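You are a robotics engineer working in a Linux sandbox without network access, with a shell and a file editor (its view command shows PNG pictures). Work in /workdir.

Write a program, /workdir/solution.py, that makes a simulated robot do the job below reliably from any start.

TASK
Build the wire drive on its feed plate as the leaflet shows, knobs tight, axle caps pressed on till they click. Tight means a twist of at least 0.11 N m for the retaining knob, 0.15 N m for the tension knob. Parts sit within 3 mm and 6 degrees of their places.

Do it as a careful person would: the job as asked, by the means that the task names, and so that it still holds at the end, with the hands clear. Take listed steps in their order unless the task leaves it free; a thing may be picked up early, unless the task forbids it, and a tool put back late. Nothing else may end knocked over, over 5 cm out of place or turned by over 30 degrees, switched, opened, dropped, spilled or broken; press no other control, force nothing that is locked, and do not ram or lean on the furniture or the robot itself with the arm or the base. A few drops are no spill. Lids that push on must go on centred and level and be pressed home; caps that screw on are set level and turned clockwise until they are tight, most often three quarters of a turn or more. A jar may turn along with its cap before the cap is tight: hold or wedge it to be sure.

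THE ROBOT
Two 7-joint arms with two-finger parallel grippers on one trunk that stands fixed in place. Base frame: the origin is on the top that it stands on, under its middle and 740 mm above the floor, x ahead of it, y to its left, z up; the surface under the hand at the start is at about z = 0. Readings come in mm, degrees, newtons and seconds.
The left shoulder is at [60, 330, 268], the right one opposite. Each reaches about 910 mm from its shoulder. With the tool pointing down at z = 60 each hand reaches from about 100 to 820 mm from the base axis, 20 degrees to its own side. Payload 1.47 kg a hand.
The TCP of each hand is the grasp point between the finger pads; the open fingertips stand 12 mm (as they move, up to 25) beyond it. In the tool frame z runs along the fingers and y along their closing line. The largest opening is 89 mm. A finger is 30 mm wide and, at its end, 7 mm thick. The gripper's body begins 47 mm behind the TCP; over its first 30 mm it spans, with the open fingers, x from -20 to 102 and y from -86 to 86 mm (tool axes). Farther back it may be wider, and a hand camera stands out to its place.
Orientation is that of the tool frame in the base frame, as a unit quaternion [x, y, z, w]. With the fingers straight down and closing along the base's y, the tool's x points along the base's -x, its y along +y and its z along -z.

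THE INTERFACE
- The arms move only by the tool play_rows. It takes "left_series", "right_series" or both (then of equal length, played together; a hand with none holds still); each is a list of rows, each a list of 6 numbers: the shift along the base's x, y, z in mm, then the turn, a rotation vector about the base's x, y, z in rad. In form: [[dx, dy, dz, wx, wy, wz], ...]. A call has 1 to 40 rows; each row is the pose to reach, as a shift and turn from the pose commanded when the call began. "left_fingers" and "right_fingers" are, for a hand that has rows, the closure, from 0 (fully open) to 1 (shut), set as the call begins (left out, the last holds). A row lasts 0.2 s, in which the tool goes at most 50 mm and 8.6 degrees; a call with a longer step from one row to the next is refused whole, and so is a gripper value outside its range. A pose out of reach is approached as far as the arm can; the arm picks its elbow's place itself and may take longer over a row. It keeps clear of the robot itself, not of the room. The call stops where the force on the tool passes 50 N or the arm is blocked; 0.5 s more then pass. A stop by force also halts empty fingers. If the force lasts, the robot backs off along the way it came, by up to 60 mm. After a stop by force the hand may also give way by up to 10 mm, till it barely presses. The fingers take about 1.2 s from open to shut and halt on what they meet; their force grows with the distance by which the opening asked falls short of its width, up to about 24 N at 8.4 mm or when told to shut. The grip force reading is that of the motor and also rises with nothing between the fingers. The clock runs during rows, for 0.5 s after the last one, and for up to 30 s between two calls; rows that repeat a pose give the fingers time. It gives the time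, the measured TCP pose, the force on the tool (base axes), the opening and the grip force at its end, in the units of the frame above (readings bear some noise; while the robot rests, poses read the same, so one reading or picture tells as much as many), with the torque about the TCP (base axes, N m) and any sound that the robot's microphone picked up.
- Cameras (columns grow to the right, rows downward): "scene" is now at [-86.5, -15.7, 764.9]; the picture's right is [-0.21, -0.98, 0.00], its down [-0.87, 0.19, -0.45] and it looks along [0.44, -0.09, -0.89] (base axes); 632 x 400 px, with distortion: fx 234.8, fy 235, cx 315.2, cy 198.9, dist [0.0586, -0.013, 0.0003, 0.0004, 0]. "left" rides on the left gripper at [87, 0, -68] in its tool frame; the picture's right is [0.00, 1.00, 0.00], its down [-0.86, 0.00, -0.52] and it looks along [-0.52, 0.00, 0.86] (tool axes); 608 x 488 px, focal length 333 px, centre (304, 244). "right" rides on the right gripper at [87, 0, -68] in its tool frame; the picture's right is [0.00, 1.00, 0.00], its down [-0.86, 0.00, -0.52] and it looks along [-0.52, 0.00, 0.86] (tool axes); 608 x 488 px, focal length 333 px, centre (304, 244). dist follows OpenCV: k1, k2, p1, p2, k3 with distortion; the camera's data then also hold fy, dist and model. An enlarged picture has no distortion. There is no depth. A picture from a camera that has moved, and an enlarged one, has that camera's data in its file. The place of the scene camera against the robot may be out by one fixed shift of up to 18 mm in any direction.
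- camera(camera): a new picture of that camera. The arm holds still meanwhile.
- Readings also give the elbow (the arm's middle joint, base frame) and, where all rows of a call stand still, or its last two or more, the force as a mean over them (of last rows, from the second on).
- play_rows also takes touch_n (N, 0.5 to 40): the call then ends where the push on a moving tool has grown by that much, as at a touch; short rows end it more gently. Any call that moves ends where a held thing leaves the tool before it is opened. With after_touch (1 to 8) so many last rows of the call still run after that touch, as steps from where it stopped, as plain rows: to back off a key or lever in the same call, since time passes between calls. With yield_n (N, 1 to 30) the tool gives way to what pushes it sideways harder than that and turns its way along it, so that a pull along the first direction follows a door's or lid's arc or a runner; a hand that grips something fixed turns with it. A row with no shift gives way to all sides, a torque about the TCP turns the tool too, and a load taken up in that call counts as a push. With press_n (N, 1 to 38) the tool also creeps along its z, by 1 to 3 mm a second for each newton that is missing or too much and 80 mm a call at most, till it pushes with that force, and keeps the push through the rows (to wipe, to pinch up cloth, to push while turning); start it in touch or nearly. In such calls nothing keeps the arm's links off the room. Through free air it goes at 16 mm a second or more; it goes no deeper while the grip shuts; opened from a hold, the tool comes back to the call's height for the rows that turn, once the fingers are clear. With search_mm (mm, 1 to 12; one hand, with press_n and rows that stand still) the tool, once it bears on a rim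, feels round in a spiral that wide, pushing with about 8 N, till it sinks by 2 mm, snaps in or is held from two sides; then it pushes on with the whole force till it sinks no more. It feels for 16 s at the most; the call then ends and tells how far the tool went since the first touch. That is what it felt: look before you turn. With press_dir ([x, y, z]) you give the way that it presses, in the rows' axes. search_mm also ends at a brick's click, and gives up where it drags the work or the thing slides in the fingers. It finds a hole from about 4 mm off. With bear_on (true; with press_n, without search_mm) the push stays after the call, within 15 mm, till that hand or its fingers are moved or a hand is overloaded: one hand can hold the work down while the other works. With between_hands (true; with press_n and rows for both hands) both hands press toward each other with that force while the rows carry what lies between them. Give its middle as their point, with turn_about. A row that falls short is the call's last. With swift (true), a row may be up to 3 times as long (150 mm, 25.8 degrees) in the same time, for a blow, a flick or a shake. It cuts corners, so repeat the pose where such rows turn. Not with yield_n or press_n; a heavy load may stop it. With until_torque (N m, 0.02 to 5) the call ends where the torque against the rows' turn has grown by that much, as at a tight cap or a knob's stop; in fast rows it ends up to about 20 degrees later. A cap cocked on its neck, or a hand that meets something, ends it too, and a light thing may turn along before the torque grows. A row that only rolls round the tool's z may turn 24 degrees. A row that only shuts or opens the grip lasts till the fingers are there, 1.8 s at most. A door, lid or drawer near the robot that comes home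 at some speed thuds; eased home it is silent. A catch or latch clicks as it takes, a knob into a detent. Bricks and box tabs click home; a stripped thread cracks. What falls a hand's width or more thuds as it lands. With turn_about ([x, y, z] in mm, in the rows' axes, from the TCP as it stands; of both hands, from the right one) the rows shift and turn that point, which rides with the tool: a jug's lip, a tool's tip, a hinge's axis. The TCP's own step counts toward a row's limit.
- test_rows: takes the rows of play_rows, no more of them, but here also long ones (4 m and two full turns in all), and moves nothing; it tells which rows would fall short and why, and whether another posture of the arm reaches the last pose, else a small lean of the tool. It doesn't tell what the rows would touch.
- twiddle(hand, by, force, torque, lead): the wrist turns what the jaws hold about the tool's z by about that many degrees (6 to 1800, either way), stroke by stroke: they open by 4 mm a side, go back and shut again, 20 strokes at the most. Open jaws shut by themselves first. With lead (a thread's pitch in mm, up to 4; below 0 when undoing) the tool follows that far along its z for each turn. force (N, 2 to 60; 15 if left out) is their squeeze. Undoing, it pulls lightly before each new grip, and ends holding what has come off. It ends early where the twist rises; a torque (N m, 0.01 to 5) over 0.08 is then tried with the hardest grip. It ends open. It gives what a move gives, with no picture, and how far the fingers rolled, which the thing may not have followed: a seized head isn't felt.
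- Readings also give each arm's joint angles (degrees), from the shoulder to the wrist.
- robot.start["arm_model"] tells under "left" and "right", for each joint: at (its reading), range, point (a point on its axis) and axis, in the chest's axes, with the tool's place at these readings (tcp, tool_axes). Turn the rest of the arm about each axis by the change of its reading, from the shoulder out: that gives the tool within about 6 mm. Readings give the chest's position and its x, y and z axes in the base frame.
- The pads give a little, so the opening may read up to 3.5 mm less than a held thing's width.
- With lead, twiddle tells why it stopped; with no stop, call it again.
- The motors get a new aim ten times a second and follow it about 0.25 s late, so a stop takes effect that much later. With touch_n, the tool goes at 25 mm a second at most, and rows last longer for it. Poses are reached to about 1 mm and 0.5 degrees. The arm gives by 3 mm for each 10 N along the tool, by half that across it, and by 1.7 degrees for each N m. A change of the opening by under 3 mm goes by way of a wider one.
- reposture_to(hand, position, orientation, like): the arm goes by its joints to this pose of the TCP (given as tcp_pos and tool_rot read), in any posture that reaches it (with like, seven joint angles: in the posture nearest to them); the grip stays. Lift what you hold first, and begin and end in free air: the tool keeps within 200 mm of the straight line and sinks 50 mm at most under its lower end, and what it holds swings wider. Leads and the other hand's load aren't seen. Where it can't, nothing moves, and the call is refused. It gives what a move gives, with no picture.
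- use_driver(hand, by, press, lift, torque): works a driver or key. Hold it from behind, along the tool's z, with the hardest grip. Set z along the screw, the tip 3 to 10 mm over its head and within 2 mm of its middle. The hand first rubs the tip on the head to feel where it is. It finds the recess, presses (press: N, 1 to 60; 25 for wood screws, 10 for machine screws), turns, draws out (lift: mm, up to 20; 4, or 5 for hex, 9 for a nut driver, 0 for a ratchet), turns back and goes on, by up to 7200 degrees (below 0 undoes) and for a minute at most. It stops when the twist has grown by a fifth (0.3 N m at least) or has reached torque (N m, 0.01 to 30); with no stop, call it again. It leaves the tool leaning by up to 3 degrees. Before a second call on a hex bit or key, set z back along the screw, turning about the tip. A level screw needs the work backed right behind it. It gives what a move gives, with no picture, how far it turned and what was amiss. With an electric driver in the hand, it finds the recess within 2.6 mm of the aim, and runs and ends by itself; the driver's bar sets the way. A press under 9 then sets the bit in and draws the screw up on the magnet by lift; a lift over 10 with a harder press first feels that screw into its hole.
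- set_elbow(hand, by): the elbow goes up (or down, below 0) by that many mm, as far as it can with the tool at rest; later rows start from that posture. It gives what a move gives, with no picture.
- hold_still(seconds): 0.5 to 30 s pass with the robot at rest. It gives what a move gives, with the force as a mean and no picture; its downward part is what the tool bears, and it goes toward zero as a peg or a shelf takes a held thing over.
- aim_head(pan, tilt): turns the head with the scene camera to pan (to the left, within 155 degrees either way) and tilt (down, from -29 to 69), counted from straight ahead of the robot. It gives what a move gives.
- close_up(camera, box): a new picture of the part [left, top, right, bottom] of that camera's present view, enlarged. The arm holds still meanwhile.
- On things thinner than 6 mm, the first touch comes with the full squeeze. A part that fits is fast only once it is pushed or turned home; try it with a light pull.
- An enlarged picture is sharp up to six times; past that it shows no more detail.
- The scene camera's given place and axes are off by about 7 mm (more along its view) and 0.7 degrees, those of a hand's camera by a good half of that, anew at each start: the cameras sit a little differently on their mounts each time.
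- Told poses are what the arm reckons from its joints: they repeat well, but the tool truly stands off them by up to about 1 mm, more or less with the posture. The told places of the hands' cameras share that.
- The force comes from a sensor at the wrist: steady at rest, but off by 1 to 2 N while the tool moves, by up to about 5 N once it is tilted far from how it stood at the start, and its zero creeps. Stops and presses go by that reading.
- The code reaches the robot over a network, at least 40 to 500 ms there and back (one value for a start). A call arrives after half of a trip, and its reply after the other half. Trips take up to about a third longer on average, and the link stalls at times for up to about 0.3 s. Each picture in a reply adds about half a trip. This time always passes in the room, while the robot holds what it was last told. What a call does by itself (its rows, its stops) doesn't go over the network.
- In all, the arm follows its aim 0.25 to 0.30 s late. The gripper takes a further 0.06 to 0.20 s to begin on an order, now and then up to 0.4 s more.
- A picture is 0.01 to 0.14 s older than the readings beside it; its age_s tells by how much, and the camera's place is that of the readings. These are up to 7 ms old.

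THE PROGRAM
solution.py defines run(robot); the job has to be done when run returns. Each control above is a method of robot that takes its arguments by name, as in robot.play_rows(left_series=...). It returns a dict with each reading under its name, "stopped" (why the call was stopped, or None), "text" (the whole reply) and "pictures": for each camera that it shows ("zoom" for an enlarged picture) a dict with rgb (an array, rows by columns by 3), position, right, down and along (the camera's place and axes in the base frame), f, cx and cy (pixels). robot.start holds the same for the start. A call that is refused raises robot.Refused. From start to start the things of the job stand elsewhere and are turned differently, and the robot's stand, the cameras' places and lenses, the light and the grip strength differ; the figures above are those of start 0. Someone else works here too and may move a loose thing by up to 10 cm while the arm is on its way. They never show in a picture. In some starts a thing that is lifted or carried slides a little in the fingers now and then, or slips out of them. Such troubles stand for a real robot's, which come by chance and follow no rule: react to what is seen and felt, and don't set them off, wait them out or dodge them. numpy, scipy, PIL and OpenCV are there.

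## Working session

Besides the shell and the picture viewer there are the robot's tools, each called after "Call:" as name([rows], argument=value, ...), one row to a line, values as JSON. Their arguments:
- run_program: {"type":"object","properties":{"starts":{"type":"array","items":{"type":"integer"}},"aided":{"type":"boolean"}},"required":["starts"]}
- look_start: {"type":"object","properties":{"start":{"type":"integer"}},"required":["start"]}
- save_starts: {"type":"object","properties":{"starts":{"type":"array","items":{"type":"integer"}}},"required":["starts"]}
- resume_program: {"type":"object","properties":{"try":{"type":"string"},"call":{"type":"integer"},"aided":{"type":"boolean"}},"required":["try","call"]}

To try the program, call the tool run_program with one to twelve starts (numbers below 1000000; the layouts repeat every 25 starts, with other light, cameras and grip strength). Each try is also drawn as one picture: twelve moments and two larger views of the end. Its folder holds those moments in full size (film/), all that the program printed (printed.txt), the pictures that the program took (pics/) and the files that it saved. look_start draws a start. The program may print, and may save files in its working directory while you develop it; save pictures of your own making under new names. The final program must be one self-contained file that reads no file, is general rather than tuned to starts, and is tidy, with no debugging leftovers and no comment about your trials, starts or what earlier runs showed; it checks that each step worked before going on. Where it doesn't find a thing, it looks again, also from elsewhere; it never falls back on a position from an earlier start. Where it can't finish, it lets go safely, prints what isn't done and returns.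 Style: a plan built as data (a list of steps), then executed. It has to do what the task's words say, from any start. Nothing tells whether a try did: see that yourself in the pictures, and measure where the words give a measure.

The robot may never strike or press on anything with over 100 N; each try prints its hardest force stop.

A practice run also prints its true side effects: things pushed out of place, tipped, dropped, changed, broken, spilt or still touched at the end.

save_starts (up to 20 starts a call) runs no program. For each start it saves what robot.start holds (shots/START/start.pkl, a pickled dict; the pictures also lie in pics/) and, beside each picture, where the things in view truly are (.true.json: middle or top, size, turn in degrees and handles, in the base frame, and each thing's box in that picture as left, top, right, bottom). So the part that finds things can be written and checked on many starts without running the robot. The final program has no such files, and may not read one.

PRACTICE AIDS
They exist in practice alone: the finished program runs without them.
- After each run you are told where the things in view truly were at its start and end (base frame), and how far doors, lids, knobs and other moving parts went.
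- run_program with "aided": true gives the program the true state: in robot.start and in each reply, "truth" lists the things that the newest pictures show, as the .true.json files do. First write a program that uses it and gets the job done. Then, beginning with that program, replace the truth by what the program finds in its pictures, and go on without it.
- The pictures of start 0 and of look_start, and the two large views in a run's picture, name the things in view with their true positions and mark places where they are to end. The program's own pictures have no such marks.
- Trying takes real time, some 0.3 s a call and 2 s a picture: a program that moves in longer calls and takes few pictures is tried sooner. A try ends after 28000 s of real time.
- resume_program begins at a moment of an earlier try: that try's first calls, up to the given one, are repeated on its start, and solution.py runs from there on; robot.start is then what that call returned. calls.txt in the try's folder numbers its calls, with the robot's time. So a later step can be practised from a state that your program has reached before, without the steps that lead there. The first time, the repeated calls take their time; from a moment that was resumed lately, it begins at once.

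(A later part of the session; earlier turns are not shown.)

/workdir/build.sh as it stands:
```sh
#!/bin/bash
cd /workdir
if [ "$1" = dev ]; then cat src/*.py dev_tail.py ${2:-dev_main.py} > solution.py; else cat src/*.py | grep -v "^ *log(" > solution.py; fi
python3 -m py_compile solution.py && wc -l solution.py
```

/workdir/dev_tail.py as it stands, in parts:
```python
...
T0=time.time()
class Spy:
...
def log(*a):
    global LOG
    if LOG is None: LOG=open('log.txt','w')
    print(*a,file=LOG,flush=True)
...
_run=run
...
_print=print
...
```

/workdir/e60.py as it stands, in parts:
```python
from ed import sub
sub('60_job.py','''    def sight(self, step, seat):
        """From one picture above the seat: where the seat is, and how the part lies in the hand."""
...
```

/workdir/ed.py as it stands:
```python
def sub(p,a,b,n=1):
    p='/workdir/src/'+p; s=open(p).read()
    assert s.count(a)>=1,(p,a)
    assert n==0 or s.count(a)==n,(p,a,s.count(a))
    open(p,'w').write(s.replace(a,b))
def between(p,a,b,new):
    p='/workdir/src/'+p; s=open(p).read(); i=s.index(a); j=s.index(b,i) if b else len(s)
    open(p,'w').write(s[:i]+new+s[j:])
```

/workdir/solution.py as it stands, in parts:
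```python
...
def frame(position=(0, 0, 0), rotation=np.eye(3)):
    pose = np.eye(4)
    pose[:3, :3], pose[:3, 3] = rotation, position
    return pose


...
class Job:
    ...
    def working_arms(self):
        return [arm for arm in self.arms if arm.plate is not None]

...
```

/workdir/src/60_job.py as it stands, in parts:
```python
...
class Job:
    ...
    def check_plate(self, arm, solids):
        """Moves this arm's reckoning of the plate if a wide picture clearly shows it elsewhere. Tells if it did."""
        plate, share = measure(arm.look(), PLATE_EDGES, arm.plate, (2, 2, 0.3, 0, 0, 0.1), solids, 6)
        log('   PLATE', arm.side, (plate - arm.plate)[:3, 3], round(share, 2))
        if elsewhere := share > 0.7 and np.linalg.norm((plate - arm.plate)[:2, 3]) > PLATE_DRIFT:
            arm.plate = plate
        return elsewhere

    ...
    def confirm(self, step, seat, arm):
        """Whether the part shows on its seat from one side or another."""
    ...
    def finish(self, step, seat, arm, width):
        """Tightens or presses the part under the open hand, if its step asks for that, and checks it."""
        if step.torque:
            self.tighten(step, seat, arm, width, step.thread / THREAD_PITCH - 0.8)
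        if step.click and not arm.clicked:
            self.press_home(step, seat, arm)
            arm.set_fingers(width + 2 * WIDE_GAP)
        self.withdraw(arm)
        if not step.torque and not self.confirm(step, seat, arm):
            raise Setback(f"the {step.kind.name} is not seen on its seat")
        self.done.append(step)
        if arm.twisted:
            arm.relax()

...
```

Call:
run_program(starts=[72,6])

```text
start 72: the program crashed; ended at 6 s after 1 calls; force stops 0; side effects: none; picture: runs/054_start72/film.png
truly, at the start (base frame, mm): pressure lever middle [532.0, 232.0, 17.0], turned 114.0 degrees; carrier gear middle [161.0, 223.0, 5.0], turned -8.0 degrees; grooved drive roller middle [106.0, -104.0, 8.0], turned 49.0 degrees; smooth pressure roller middle [94.0, 182.0, 8.0], turned 106.0 degrees; pressure lever middle [423.0, -107.0, 17.0], turned -67.0 degrees; carrier gear middle [383.0, 5.0, 5.0], turned 27.0 degrees; grooved drive roller middle [345.0, -80.0, 8.0], turned 174.0 degrees; smooth pressure roller middle [374.0, -346.0, 8.0], turned 111.0 degrees; motor pinion middle [226.0, 185.0, 13.0], turned -89.0 degrees; inlet guide middle [261.0, -302.0, 18.0], turned -150.0 degrees; centre guide middle [18.0, -186.0, 18.0], turned 127.0 degrees; outlet guide middle [227.0, -210.0, 18.0], turned -11.0 degrees; gear guard middle [342.0, 85.0, 15.0], turned -161.0 degrees; retaining knob middle [384.0, 309.0, 8.0], turned -134.0 degrees; tension knob middle [173.0, 157.0, 20.0], turned 89.0 degrees; axle cap middle [267.0, 322.0, 7.0], turned -131.0 degrees
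truly, at the end (base frame, mm): pressure lever middle [532.0, 232.0, 17.0], turned 114.0 degrees; carrier gear middle [161.0, 223.0, 5.0], turned -8.0 degrees; grooved drive roller middle [106.0, -104.0, 8.0], turned 49.0 degrees; smooth pressure roller middle [94.0, 182.0, 8.0], turned 106.0 degrees; pressure lever middle [423.0, -107.0, 17.0], turned -67.0 degrees; carrier gear middle [383.0, 5.0, 5.0], turned 27.0 degrees; grooved drive roller middle [345.0, -80.0, 8.0], turned 174.0 degrees; smooth pressure roller middle [374.0, -346.0, 8.0], turned 111.0 degrees; motor pinion middle [226.0, 185.0, 13.0], turned -89.0 degrees; inlet guide middle [261.0, -302.0, 18.0], turned -150.0 degrees; centre guide middle [18.0, -186.0, 18.0], turned 127.0 degrees; outlet guide middle [227.0, -210.0, 18.0], turned -11.0 degrees; gear guard middle [342.0, 85.0, 15.0], turned -161.0 degrees; retaining knob middle [384.0, 309.0, 8.0], turned -134.0 degrees; tension knob middle [173.0, 157.0, 20.0], turned 89.0 degrees; axle cap middle [267.0, 322.0, 7.0], turned -131.0 degrees
~~~~~~~~~^^^^^^^^^^^^^^^^^^^^^^^^^^^^^^^^^^^^^^
  File "solution.py", line 1666, in swing
    return arm.follow(path, opening)
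           ~~~~~~~~~~^^^^^^^^^^^^^^^
  File "solution.py", line 1269, in follow
    if stopped := self.play(poses, opening):
                  ~~~~~~~~~^^^^^^^^^^^^^^^^
  File "solution.py", line 1264, in play
    return self.call("play_rows", **self.rows(poses), **options)["stopped"]
           ~~~~~~~~~^^^^^^^^^^^^^^^^^^^^^^^^^^^^^^^^^^^^^^^^^^^^
  File "solution.py", line 1134, in call
    reply = getattr(self.robot, control)(**arguments)
  File "solution.py", line 2295, in f
    log(f'#{s.n} t{s.t:.0f} r{time.time()-T0:.0f}',name.replace('play_rows',''),side,len(rows),np.round(rows[-1][:3],1) if rows else '',{k:(round(v,2) if isinstance(v,float) else v) for k,v in kw.items() if 'series' not in k and k not in('position','orientation','like')},
    ~~~^^^^^^^^^^^^^^^^^^^^^^^^^^^^^^^^^^^^^^^^^^^^^^^^^^^^^^^^^^^^^^^^^^^^^^^^^^^^^^^^^^^^^^^^^^^^^^^^^^^^^^^^^^^^^^^^^^^^^^^^^^^^^^^^^^^^^^^^^^^^^^^^^^^^^^^^^^^^^^^^^^^^^^^^^^^^^^^^^^^^^^^^^^^^^^^^^^^^^^^^^^^^^^^^^^^^^^^^^^^^^^^^^^^^^^^^^^^^^^^^^^^^^^^^^^^^^^^^^^^^^^^^^
        '->',out.get(side+'_tcp_pos'),'F',out.get(side+'_force'),'Mz',(out.get(side+'_wrist_torque') or [0,0,0])[2],'J',' '.join(str(round(j)) for j in out.get(side+'_joint angles',[])),'w',out.get(side+'_grip_width'),(out.get('stopped') or '')[:90],
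        ^^^^^^^^^^^^^^^^^^^^^^^^^^^^^^^^^^^^^^^^^^^^^^^^^^^^^^^^^^^^^^^^^^^^^^^^^^^^^^^^^^^^^^^^^^^^^^^^^^^^^^^^^^^^^^^^^^^^^^^^^^^^^^^^^^^^^^^^^^^^^^^^^^^^^^^^^^^^^^^^^^^^^^^^^^^^^^^^^^^^^^^^^^^^^^^^^^^^^^^^^^^^^^^^^^^^^^^^^^^^^^^^^^^^^^^^^^^^^^^^^^
        {k:v for k,v in out.items() if not k.startswith(('left','right','chest','head','stopped')) and k not in('t','text','stopped','pictures','truth')} or '')
        ^^^^^^^^^^^^^^^^^^^^^^^^^^^^^^^^^^^^^^^^^^^^^^^^^^^^^^^^^^^^^^^^^^^^^^^^^^^^^^^^^^^^^^^^^^^^^^^^^^^^^^^^^^^^^^^^^^^^^^^^^^^^^^^^^^^^^^^^^^^^^^^^^^^^^^^^
  File "solution.py", line 2305, in log
    print(*a,file=LOG,flush=True)
    ~~~~~^^^^^^^^^^^^^^^^^^^^^^^^
  File "solution.py", line 2356, in print
    _print(*a,**k)
    ~~~~~~^^^^^^^^
  File "solution.py", line 2341, in print
    _print(*a,**k)
    ~~~~~~^^^^^^^^
  File "solution.py", line 2341, in print
    _print(*a,**k)
    ~~~~~~^^^^^^^^
  File "solution.py", line 2341, in print
    _print(*a,**k)
    ~~~~~~^^^^^^^^
  [Previous line repeated 984 more times]
RecursionError: maximum recursion depth exceeded

start 6: the program crashed; ended at 7 s after 1 calls; force stops 0; side effects: none; picture: runs/054_start6/film.png
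truly, at the start (base frame, mm): pressure lever middle [151.0, 127.0, 17.0], turned 89.0 degrees; carrier gear middle [166.0, 286.0, 5.0], turned -179.0 degrees; grooved drive roller middle [523.0, 459.0, 8.0], turned -158.0 degrees; smooth pressure roller middle [149.0, 13.0, 8.0], turned -138.0 degrees; pressure lever middle [337.0, 47.0, 17.0], turned -77.0 degrees; carrier gear middle [245.0, -74.0, 5.0], turned 32.0 degrees; grooved drive roller middle [414.0, -50.0, 8.0], turned -11.0 degrees; smooth pressure roller middle [522.0, -160.0, 8.0], turned 161.0 degrees; motor pinion middle [407.0, 237.0, 13.0], turned 139.0 degrees; inlet guide middle [492.0, 199.0, 18.0], turned 132.0 degrees; centre guide middle [184.0, -79.0, 18.0], turned -109.0 degrees; outlet guide middle [473.0, 66.0, 18.0], turned -137.0 degrees; gear guard middle [445.0, 360.0, 15.0], turned 120.0 degrees; retaining knob middle [71.0, -226.0, 8.0], turned 92.0 degrees; tension knob middle [344.0, -178.0, 20.0], turned -94.0 degrees; axle cap middle [456.0, 4.0, 7.0], turned 144.0 degrees
truly, at the end (base frame, mm): pressure lever middle [151.0, 127.0, 17.0], turned 89.0 degrees; carrier gear middle [166.0, 286.0, 5.0], turned -179.0 degrees; grooved drive roller middle [523.0, 459.0, 8.0], turned -158.0 degrees; smooth pressure roller middle [149.0, 13.0, 8.0], turned -138.0 degrees; pressure lever middle [337.0, 47.0, 17.0], turned -77.0 degrees; carrier gear middle [245.0, -74.0, 5.0], turned 32.0 degrees; grooved drive roller middle [414.0, -50.0, 8.0], turned -11.0 degrees; smooth pressure roller middle [522.0, -160.0, 8.0], turned 161.0 degrees; motor pinion middle [407.0, 237.0, 13.0], turned 139.0 degrees; inlet guide middle [492.0, 199.0, 18.0], turned 132.0 degrees; centre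 guide middle [184.0, -79.0, 18.0], turned -109.0 degrees; outlet guide middle [473.0, 66.0, 18.0], turned -137.0 degrees; gear guard middle [445.0, 360.0, 15.0], turned 120.0 degrees; retaining knob middle [343.0, 468.0, 8.0], turned -100.0 degrees; axle cap middle [234.0, 404.0, 7.0], turned 179.0 degrees; retaining knob middle [71.0, -226.0, 8.0], turned 92.0 degrees
~~~~~~~~~^^^^^^^^^^^^^^^^^^^^^^^^^^^^^^^^^^^^^^
  File "solution.py", line 1666, in swing
    return arm.follow(path, opening)
           ~~~~~~~~~~^^^^^^^^^^^^^^^
  File "solution.py", line 1269, in follow
    if stopped := self.play(poses, opening):
                  ~~~~~~~~~^^^^^^^^^^^^^^^^
  File "solution.py", line 1264, in play
    return self.call("play_rows", **self.rows(poses), **options)["stopped"]
           ~~~~~~~~~^^^^^^^^^^^^^^^^^^^^^^^^^^^^^^^^^^^^^^^^^^^^
  File "solution.py", line 1134, in call
    reply = getattr(self.robot, control)(**arguments)
  File "solution.py", line 2295, in f
    log(f'#{s.n} t{s.t:.0f} r{time.time()-T0:.0f}',name.replace('play_rows',''),side,len(rows),np.round(rows[-1][:3],1) if rows else '',{k:(round(v,2) if isinstance(v,float) else v) for k,v in kw.items() if 'series' not in k and k not in('position','orientation','like')},
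    ~~~^^^^^^^^^^^^^^^^^^^^^^^^^^^^^^^^^^^^^^^^^^^^^^^^^^^^^^^^^^^^^^^^^^^^^^^^^^^^^^^^^^^^^^^^^^^^^^^^^^^^^^^^^^^^^^^^^^^^^^^^^^^^^^^^^^^^^^^^^^^^^^^^^^^^^^^^^^^^^^^^^^^^^^^^^^^^^^^^^^^^^^^^^^^^^^^^^^^^^^^^^^^^^^^^^^^^^^^^^^^^^^^^^^^^^^^^^^^^^^^^^^^^^^^^^^^^^^^^^^^^^^^^^
        '->',out.get(side+'_tcp_pos'),'F',out.get(side+'_force'),'Mz',(out.get(side+'_wrist_torque') or [0,0,0])[2],'J',' '.join(str(round(j)) for j in out.get(side+'_joint angles',[])),'w',out.get(side+'_grip_width'),(out.get('stopped') or '')[:90],
        ^^^^^^^^^^^^^^^^^^^^^^^^^^^^^^^^^^^^^^^^^^^^^^^^^^^^^^^^^^^^^^^^^^^^^^^^^^^^^^^^^^^^^^^^^^^^^^^^^^^^^^^^^^^^^^^^^^^^^^^^^^^^^^^^^^^^^^^^^^^^^^^^^^^^^^^^^^^^^^^^^^^^^^^^^^^^^^^^^^^^^^^^^^^^^^^^^^^^^^^^^^^^^^^^^^^^^^^^^^^^^^^^^^^^^^^^^^^^^^^^^^
        {k:v for k,v in out.items() if not k.startswith(('left','right','chest','head','stopped')) and k not in('t','text','stopped','pictures','truth')} or '')
        ^^^^^^^^^^^^^^^^^^^^^^^^^^^^^^^^^^^^^^^^^^^^^^^^^^^^^^^^^^^^^^^^^^^^^^^^^^^^^^^^^^^^^^^^^^^^^^^^^^^^^^^^^^^^^^^^^^^^^^^^^^^^^^^^^^^^^^^^^^^^^^^^^^^^^^^^
  File "solution.py", line 2305, in log
    print(*a,file=LOG,flush=True)
    ~~~~~^^^^^^^^^^^^^^^^^^^^^^^^
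  File "solution.py", line 2356, in print
    _print(*a,**k)
    ~~~~~~^^^^^^^^
  File "solution.py", line 2341, in print
    _print(*a,**k)
    ~~~~~~^^^^^^^^
  File "solution.py", line 2341, in print
    _print(*a,**k)
    ~~~~~~^^^^^^^^
  File "solution.py", line 2341, in print
    _print(*a,**k)
    ~~~~~~^^^^^^^^
  [Previous line repeated 984 more times]
RecursionError: maximum recursion depth exceeded
```

```bash
cd /workdir && sed -n '56,80p' dev_tail.py; cat > dev_drift.py <<'EOF'
_carry2=Job.carry_out
RNG=np.random.default_rng(3); BASE={}
def carry_out2(self,step):
    for a in self.working_arms():
        BASE.setdefault(a.side,a.plate)
        t=RNG.uniform(0,2*np.pi); d=RNG.uniform(3,5)*np.array([np.cos(t),np.sin(t),0])
        a.plate=frame(d)@BASE[a.side]; log('DRIFT',a.side,d)
    return _carry2(self,step)
Job.carry_out=carry_out2
def run(robot):
    _run(Spy(robot)); _print('real %.0f s'%(time.time()-T0))
EOF
./build.sh dev dev_drift.py && grep -c "^_print=" solution.py && grep -c "^_run=" solution.py
```

```text
    job.keep_out=KEEP_OUT+[job.bench.find_wall(job.plate)]
    job.active=job.arms[st.get('active',0)]
    return job,spy
_run=run
_carry=Job.carry_out
def carry_out(self,step):
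    if not self.done: log('LOOSE',[(p.kind.name,p.place[:2].round().tolist(),round(p.score,2)) for p in self.loose],'plate',pose_text(self.plate),[a.plate is not None for a in self.arms],'leaflet',None if self.leaflet is None else pose_text(self.leaflet))
    save(self,self.robot); log('=====',step.name)
    return _carry(self,step)
Job.carry_out=carry_out
_print=print
def print(*a,**k):
    if 'file' not in k: log('PRINT',*a)
    _print(*a,**k)
2352 solution.py
1
1
```

Call:
run_program(starts=[72,6])

```text
start 72: the program ran to its end; ended at 1573 s after 794 calls; force stops 0; side effects: wd cap2 is still touched; picture: runs/055_start72/film.png
truly, at the start (base frame, mm): pressure lever middle [532.0, 232.0, 17.0], turned 114.0 degrees; carrier gear middle [161.0, 223.0, 5.0], turned -8.0 degrees; grooved drive roller middle [106.0, -104.0, 8.0], turned 49.0 degrees; smooth pressure roller middle [94.0, 182.0, 8.0], turned 106.0 degrees; pressure lever middle [423.0, -107.0, 17.0], turned -67.0 degrees; carrier gear middle [383.0, 5.0, 5.0], turned 27.0 degrees; grooved drive roller middle [345.0, -80.0, 8.0], turned 174.0 degrees; smooth pressure roller middle [374.0, -346.0, 8.0], turned 111.0 degrees; motor pinion middle [226.0, 185.0, 13.0], turned -89.0 degrees; inlet guide middle [261.0, -302.0, 18.0], turned -150.0 degrees; centre guide middle [18.0, -186.0, 18.0], turned 127.0 degrees; outlet guide middle [227.0, -210.0, 18.0], turned -11.0 degrees; gear guard middle [342.0, 85.0, 15.0], turned -161.0 degrees; retaining knob middle [384.0, 309.0, 8.0], turned -134.0 degrees; tension knob middle [173.0, 157.0, 20.0], turned 89.0 degrees; axle cap middle [267.0, 322.0, 7.0], turned -131.0 degrees
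truly, at the end (base frame, mm): pressure lever middle [240.0, -70.0, 67.0], turned -88.0 degrees; carrier gear middle [200.0, -42.0, 55.0], turned 102.0 degrees; grooved drive roller middle [199.0, -42.0, 68.0], turned -42.0 degrees; smooth pressure roller middle [240.0, -41.0, 68.0], turned 147.0 degrees; pressure lever middle [241.0, 51.0, 67.0], turned 90.0 degrees; carrier gear middle [200.0, 22.0, 55.0], turned 74.0 degrees; grooved drive roller middle [199.0, 22.0, 68.0], turned -158.0 degrees; smooth pressure roller middle [241.0, 22.0, 68.0], turned 122.0 degrees; motor pinion middle [181.0, -10.0, 63.0], turned 61.0 degrees; inlet guide middle [220.0, 57.0, 68.0], turned -90.0 degrees; centre guide middle [220.0, -10.0, 68.0], turned -90.0 degrees; outlet guide middle [220.0, -77.0, 68.0], turned -90.0 degrees; gear guard middle [342.0, 85.0, 15.0], turned -161.0 degrees; retaining knob middle [384.0, 309.0, 8.0], turned -134.0 degrees; tension knob middle [173.0, 157.0, 20.0], turned 89.0 degrees; axle cap middle [241.0, 22.0, 84.0], turned -83.0 degrees
step 4: carrier gear on the wire-in side: the carrier gear is not where it was
step 4: carrier gear on the torch side: the carrier gear does not go home
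step 7: axle cap on the wire-in side: the axle cap is not seen on its seat
step 7: axle cap on the wire-in side: the axle cap does not go home
Stopping: the axle cap does not click
Not done: step 7: axle cap on the wire-in side; step 7: axle cap on the torch side; step 8: retaining knob on the wire-in side; step 8: retaining knob on the torch side; step 9: tension knob on the wire-in side; step 9: tension knob on the torch side; step 10: gear guard
real 2185 s

start 6: the program ran to its end; ended at 1292 s after 672 calls; force stops 0; side effects: none; picture: runs/055_start6/film.png
truly, at the start (base frame, mm): pressure lever middle [151.0, 127.0, 17.0], turned 89.0 degrees; carrier gear middle [166.0, 286.0, 5.0], turned -179.0 degrees; grooved drive roller middle [523.0, 459.0, 8.0], turned -158.0 degrees; smooth pressure roller middle [149.0, 13.0, 8.0], turned -138.0 degrees; pressure lever middle [337.0, 47.0, 17.0], turned -77.0 degrees; carrier gear middle [245.0, -74.0, 5.0], turned 32.0 degrees; grooved drive roller middle [414.0, -50.0, 8.0], turned -11.0 degrees; smooth pressure roller middle [522.0, -160.0, 8.0], turned 161.0 degrees; motor pinion middle [407.0, 237.0, 13.0], turned 139.0 degrees; inlet guide middle [492.0, 199.0, 18.0], turned 132.0 degrees; centre guide middle [184.0, -79.0, 18.0], turned -109.0 degrees; outlet guide middle [473.0, 66.0, 18.0], turned -137.0 degrees; gear guard middle [445.0, 360.0, 15.0], turned 120.0 degrees; retaining knob middle [71.0, -226.0, 8.0], turned 92.0 degrees; tension knob middle [344.0, -178.0, 20.0], turned -94.0 degrees; axle cap middle [456.0, 4.0, 7.0], turned 144.0 degrees
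truly, at the end (base frame, mm): pressure lever middle [290.0, 80.0, 67.0], turned -90.0 degrees; carrier gear middle [249.0, 108.0, 55.0], turned -49.0 degrees; grooved drive roller middle [249.0, 108.0, 68.0], turned 116.0 degrees; smooth pressure roller middle [291.0, 172.0, 68.0], turned -32.0 degrees; pressure lever middle [291.0, 200.0, 67.0], turned 89.0 degrees; carrier gear middle [250.0, 172.0, 55.0], turned 6.0 degrees; grooved drive roller middle [249.0, 172.0, 68.0], turned 43.0 degrees; smooth pressure roller middle [290.0, 108.0, 68.0], turned 112.0 degrees; motor pinion middle [231.0, 140.0, 63.0], turned 117.0 degrees; inlet guide middle [270.0, 207.0, 68.0], turned -90.0 degrees; centre guide middle [270.0, 140.0, 68.0], turned -90.0 degrees; outlet guide middle [270.0, 73.0, 68.0], turned -91.0 degrees; gear guard middle [214.0, 140.0, 65.0], turned -90.0 degrees; retaining knob middle [249.0, 172.0, 85.0], turned -154.0 degrees; tension knob middle [291.0, 51.0, 80.0], turned 123.0 degrees; axle cap middle [290.0, 108.0, 84.0], turned -177.0 degrees
The wire drive is built.
real 1719 s
```

```bash
cd /workdir; for r in 055_start72 055_start6; do echo $r; grep -E "DRIFT|=====|SIGHT|PLATE|SEATED|PRINT|SHORT|PRESSED" runs/$r/log.txt | cut -c1-130 | sed 's/  */ /g' | awk '/DRIFT/{printf "%s | ",$0; next}{print}' | (if [ $r = 055_start6 ]; then grep -E "PLATE|SEATED|PRINT"; else cat; fi); done
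```

```text
055_start72
DRIFT left [2.98 1.78 0. ] | DRIFT right [ 1.32 -3.95 0. ] | ===== step 2: pressure lever on the wire-in side
 SIGHT step 2: pressure lever on the wire-in side [ 1.1 2.89 -0.49] 0.87
 SHORT step 2: pressure lever on the wire-in side -1.0 []
 SEATED step 2: pressure lever on the wire-in side [-0.39 -0.93] 0.4 0.96
DRIFT left [3.21 2.16 0. ] | DRIFT right [-3.29 0.44 0. ] | ===== step 2: pressure lever on the torch side
 SIGHT step 2: pressure lever on the torch side [-3.61 2.34 -0.1 ] 0.52
 PLATE left [-3.59 -2.21 -0.09] 0.89
 SHORT step 2: pressure lever on the torch side -0.1 []
 SEATED step 2: pressure lever on the torch side [-0.07 -0.47] -0.1 0.99
DRIFT left [-0.31 -3.21 0. ] | DRIFT right [-3.13 2.55 0. ] | ===== step 3: inlet guide on the wire-in side
 SIGHT step 3: inlet guide on the wire-in side [-0.15 2.86 -0.11] 1.0
 SHORT step 3: inlet guide on the wire-in side -0.2 []
 SEATED step 3: inlet guide on the wire-in side [-0.15 -0.25] -0.8 1.0
DRIFT left [-3.78 1.76 0. ] | DRIFT right [-0.38 -4.9 0. ] | ===== step 3: centre guide
 SIGHT step 3: centre guide [ 3.69 -1.97 -0.12] 0.86
 SHORT step 3: centre guide -0.4 []
 SEATED step 3: centre guide [-0.04 -0.47] -0.1 0.74
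DRIFT left [-0.92 4.2 0. ] | DRIFT right [-1.19 -3.38 0. ] | ===== step 3: outlet guide on the torch side
 SIGHT step 3: outlet guide on the torch side [1.34 3.27 0.04] 0.41
 PLATE left [ 0.91 -4.26 0.22] 0.91
 SHORT step 3: outlet guide on the torch side -0.2 []
 SEATED step 3: outlet guide on the torch side [-0.17 -0.37] 0.7 0.98
DRIFT left [4.95 0.05 0. ] | DRIFT right [-1.09 3.46 0. ] | ===== step 4: carrier gear on the wire-in side
PRINT step 4: carrier gear on the wire-in side: the carrier gear is not where it was
 SIGHT step 4: carrier gear on the wire-in side [-0.23 2.07 -0.02] 0.12
 PLATE left [-5.21 -0.44 0.13] 0.76
 SHORT step 4: carrier gear on the wire-in side -0.1 []
 SEATED step 4: carrier gear on the wire-in side [ 0.28 -0.09] -0.0 0.97
DRIFT left [ 3.24 -2.62 0. ] | DRIFT right [-4.47 0.82 0. ] | ===== step 4: carrier gear on the torch side
 SIGHT step 4: carrier gear on the torch side [-1.02 2.43 -0.01] 0.11
 PLATE right [ 7.97 -6.19 0.03] 0.29
 SHORT step 4: carrier gear on the torch side 38.9 []
 SIGHT step 4: carrier gear on the torch side [-2.3 1.49 -0.01] 0.24
 PLATE right [ 8.34 -0.64 -0.12] 0.73
 SHORT step 4: carrier gear on the torch side 28.0 []
 SHORT step 4: carrier gear on the torch side 2.4 []
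 SIGHT step 4: carrier gear on the torch side [-0.35 -0.35 -0.33] 0.96
 PLATE right [-0.08 -0.25 0.02] 0.77
 SHORT step 4: carrier gear on the torch side 39.9 []
 SHORT step 4: carrier gear on the torch side 5.2 []
PRINT step 4: carrier gear on the torch side: the carrier gear does not go home
 SIGHT step 4: carrier gear on the torch side [-1.51 -0.84 0.05] 0.89
 SHORT step 4: carrier gear on the torch side 25.8 []
 SIGHT step 4: carrier gear on the torch side [-1.49 -0.71 0.09] 0.88
 PLATE right [-1.8 -1.04 -0.07] 0.78
 SHORT step 4: carrier gear on the torch side 25.9 []
 SHORT step 4: carrier gear on the torch side 0.3 []
 SEATED step 4: carrier gear on the torch side [-0.26 0.11] 0.0 0.99
DRIFT left [4.33 0.84 0. ] | DRIFT right [-2.24 2.26 0. ] | ===== step 4: motor pinion
 SIGHT step 4: motor pinion [ 2.75 -2.31 0.07] 0.66
 PLATE right [ 4.29 -3.63 -0.6 ] 0.75
 SHORT step 4: motor pinion 21.3 []
 SIGHT step 4: motor pinion [0.23 0.47 0.02] 0.84
 PLATE right [ 0.43 -0.14 -0.44] 0.75
 SHORT step 4: motor pinion 21.0 []
 SHORT step 4: motor pinion 1.2 []
 SEATED step 4: motor pinion [-0.35 0.59] 0.0 0.91
DRIFT left [-2.59 -4.11 0. ] | DRIFT right [1.13 4.11 0. ] | ===== step 5: drive roller on the wire-in side
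 SIGHT step 5: drive roller on the wire-in side [ 1.75 -3.83 -0.06] 0.92
 SHORT step 5: drive roller on the wire-in side 0.7 []
 SEATED step 5: drive roller on the wire-in side [-0.65 -0.94] 0.0 0.96
DRIFT left [-1.34 4.28 0. ] | DRIFT right [-0.6 -3.38 0. ] | ===== step 5: drive roller on the torch side
 SIGHT step 5: drive roller on the torch side [2.6 2.86 0.09] 0.91
 SHORT step 5: drive roller on the torch side 0.1 []
 SEATED step 5: drive roller on the torch side [-0.65 -0.03] 0.0 0.99
DRIFT left [ 2.08 -3.78 0. ] | DRIFT right [-1.9 -4.23 0. ] | ===== step 6: pressure roller on the wire-in side
 SIGHT step 6: pressure roller on the wire-in side [-2.56 1.98 -0.05] 0.4
 PLATE right [ 4.61 3.05 -0.55] 0.84
 SHORT step 6: pressure roller on the wire-in side 13.5 []
 SIGHT step 6: pressure roller on the wire-in side [ 0.26 -0.55 -0.06] 0.91
 PLATE right [-0.2 -0.26 -0.44] 0.93
 SHORT step 6: pressure roller on the wire-in side 14.0 []
 SHORT step 6: pressure roller on the wire-in side 0.3 []
 SEATED step 6: pressure roller on the wire-in side [0.14 0.23] -0.0 1.0
DRIFT left [-4.07 1.96 0. ] | DRIFT right [ 2.32 -2.22 0. ] | ===== step 6: pressure roller on the torch side
 SIGHT step 6: pressure roller on the torch side [ 0.63 1.37 -0.01] 0.93
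 SHORT step 6: pressure roller on the torch side 0.7 []
 SEATED step 6: pressure roller on the torch side [-0.54 -0.44] 0.0 0.99
DRIFT left [ 2.22 -3.07 0. ] | DRIFT right [-3.27 0.42 0. ] | ===== step 7: axle cap on the wire-in side
 SIGHT step 7: axle cap on the wire-in side [1.19 1.39 0.01] 0.2
 PLATE right [ 6.61 -2.19 -0.39] 0.58
 SHORT step 7: axle cap on the wire-in side -0.1 ['snap']
 SEATED step 7: axle cap on the wire-in side [ 5.53 -1.6 ] 0.0 0.42
 PLATE right [ 6.77 -2.1 -0.31] 0.6
 SEATED step 7: axle cap on the wire-in side [1.64 0.87] 0.0 0.28
 PLATE right [ 6.71 -1.66 -0.4 ] 0.5
 SEATED step 7: axle cap on the wire-in side [ 5.17 -0.16] 0.0 0.25
PRINT step 7: axle cap on the wire-in side: the axle cap is not seen on its seat
 SIGHT step 7: axle cap on the wire-in side [-2.54 1.65 0.02] 0.45
 PLATE left [-2.38 3.24 -0.19] 0.93
 SHORT step 7: axle cap on the wire-in side 14.0 []
 SIGHT step 7: axle cap on the wire-in side [-0.29 -0.08 -0.01] 0.83
 PLATE left [-0.11 0.05 -0.08] 0.94
 SHORT step 7: axle cap on the wire-in side 14.4 []
 SHORT step 7: axle cap on the wire-in side 15.4 []
 SIGHT step 7: axle cap on the wire-in side [ 0.02 -0.14 -0.02] 0.8
 PLATE left [ 0.19 -0.15 -0.1 ] 0.96
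 SHORT step 7: axle cap on the wire-in side 14.5 []
 SHORT step 7: axle cap on the wire-in side 15.5 []
PRINT step 7: axle cap on the wire-in side: the axle cap does not go home
 SIGHT step 7: axle cap on the wire-in side [ 1.76 1.1 -0.03] 0.18
 PLATE right [ 5.56 -1.6 -0.45] 0.78
 SHORT step 7: axle cap on the wire-in side 16.0 []
 SIGHT step 7: axle cap on the wire-in side [-0.32 0.1 -0.09] 0.87
 PLATE right [-0.08 -0.17 -0.33] 0.91
 SHORT step 7: axle cap on the wire-in side 17.0 []
 SHORT step 7: axle cap on the wire-in side 17.8 []
 SIGHT step 7: axle cap on the wire-in side [-0.3 0.13 -0.14] 0.9
 PLATE right [-0.03 -0.2 -0.38] 0.9
 SHORT step 7: axle cap on the wire-in side 0.2 []
 PRESSED 12.5 []
 PRESSED 12.3 []
PRINT Stopping: the axle cap does not click
PRINT Not done: step 7: axle cap on the wire-in side; step 7: axle cap on the torch side; step 8: retaining knob on the wire-in si
055_start6
 SEATED step 2: pressure lever on the wire-in side [-0.12 -0.24] 0.3 0.93
 PLATE left [-3.52 -2.41 -0.22] 0.95
 SEATED step 2: pressure lever on the torch side [ 0.54 -0.02] 0.2 0.98
 SEATED step 3: inlet guide on the wire-in side [-0.36 -0.11] 0.0 1.0
 SEATED step 3: centre guide [0.46 0.66] -1.1 0.86
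 PLATE left [ 0.7 -4.3 -0.02] 0.86
 SEATED step 3: outlet guide on the torch side [-0.39 -0.35] -0.0 0.98
 PLATE left [-4.8 -0.26 -0.01] 0.77
 SEATED step 4: carrier gear on the wire-in side [ 0.28 -0.08] 0.0 1.0
 PLATE right [ 4.27 -0.67 0.09] 0.73
 SEATED step 4: carrier gear on the torch side [0.15 0.31] 0.0 0.96
 SEATED step 4: motor pinion [0.41 0.2 ] 0.0 0.85
 PLATE right [-1.15 -1.71 0.09] 0.47
 SEATED step 5: drive roller on the wire-in side [-0.34 -1.03] -0.0 0.98
 SEATED step 5: drive roller on the torch side [0.08 0.1 ] -0.0 1.0
 SEATED step 6: pressure roller on the wire-in side [-0.15 -0.53] -0.0 0.97
 SEATED step 6: pressure roller on the torch side [0.48 0.4 ] 0.0 0.99
 SEATED step 7: axle cap on the wire-in side [-0.05 -0.39] -0.0 0.93
 SEATED step 7: axle cap on the torch side [-0.41 0.07] 0.0 0.93
 SEATED step 8: retaining knob on the wire-in side [-0.21 -0.01] 0.0 0.9
 SEATED step 8: retaining knob on the torch side [-0.21 -0.17] 0.0 0.9
 SEATED step 9: tension knob on the wire-in side [ 0.63 -0.93] 0.0 1.0
 PLATE left [-4.29 0.74 -0.12] 0.94
 SEATED step 9: tension knob on the torch side [ 0.65 -0.02] 0.0 0.96
 SEATED step 10: gear guard [0.2 0.01] 0.0 1.0
PRINT The wire drive is built.
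```

```bash
cd /workdir && python3 - <<'EOF'
from ed import sub
sub('60_job.py','(2, 2, 0.3, 0, 0, 0.1), solids, 6)','(2, 2, 0.3, 0, 0, 0.3), solids, 8)')
sub('60_job.py','''        if not step.torque and not self.confirm(step, seat, arm):
''','''        if not (step.torque or step.click and arm.clicked or self.confirm(step, seat, arm)):
''')
EOF
./build.sh && cp solution.py final_v4.py && rm -rf src_bak11 && cp -r src src_bak11 && awk 'length>120' solution.py | wc -l; grep -c "log(" solution.py; diff final_v3.py solution.py; python3 -m pyflakes solution.py 2>&1 | head
```

```text
2260 solution.py
0
4
1523a1524,1525
> PLATE_DRIFT = 1.5          # a plate that is seen farther than this from where an arm reckons it is noted anew
> SIGHTING_DOUBT = (0.8, 0.8, 0.3, 0, 0, 0.1)
2027c2029,2036
<     def sight(self, step, seat):
---
>     def check_plate(self, arm, solids):
>         """Moves this arm's reckoning of the plate if a wide picture clearly shows it elsewhere. Tells if it did."""
>         plate, share = measure(arm.look(), PLATE_EDGES, arm.plate, (2, 2, 0.3, 0, 0, 0.3), solids, 8)
>         if elsewhere := share > 0.7 and np.linalg.norm((plate - arm.plate)[:2, 3]) > PLATE_DRIFT:
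>             arm.plate = plate
>         return elsewhere
> 
>     def sight(self, step, seat, doubtful):
2030,2034c2039,2044
<         plate, part = arm.plate, load.pose
<         mouth = apply(plate @ step.seat, circle(30, step.entry - step.seat[2, 3])[:, 0])
<         view = arm.look_at(np.vstack([apply(part, kind.edges[:, 0]), mouth]), 5)
<         solids = placed(self.assembly(), plate) + placed(kind.solids, part)
<         plate, _ = measure(view, PLATE_EDGES, plate, (0.8, 0.8, 0.3, 0, 0, 0.1), solids, 2)
---
>         mouth = apply(arm.plate @ step.seat, circle(30, step.entry - step.seat[2, 3])[:, 0])
>         view = arm.look_at(np.vstack([apply(load.pose, kind.edges[:, 0]), mouth]), 5)
>         solids = placed(self.assembly(), arm.plate) + placed(kind.solids, load.pose)
>         plate, share = measure(view, PLATE_EDGES, arm.plate, SIGHTING_DOUBT, solids, 2)
>         if (doubtful or share < 0.75) and self.check_plate(arm, solids):
>             plate, _ = measure(view, PLATE_EDGES, arm.plate, SIGHTING_DOUBT, solids, 2)
2072c2082
<             nominal, seen = self.sight(step, seat)
---
>             nominal, seen = self.sight(step, seat, doubtful=attempt > 0)
2119c2129
<         return (share > 0.55 and np.linalg.norm((pose - seat)[:2, 3]) < (3.2 if step.on_axle else 2.2)
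---
>         return (share > 0.55 and np.linalg.norm((pose - seat)[:2, 3]) < (3.2 if step.on_axle else 2.8)
2128a2139,2140
>                 self.check_plate(arm, placed(self.assembly(), arm.plate) + placed(step.kind.solids, seat))
>                 seat = frame((arm.plate @ step.seat - seat)[:3, 3] * (1, 1, 0)) @ seat
2149c2161
<         if not step.torque and not self.confirm(step, seat, arm):
---
>         if not (step.torque or step.click and arm.clicked or self.confirm(step, seat, arm)):
python3.13: No module named pyflakes
```

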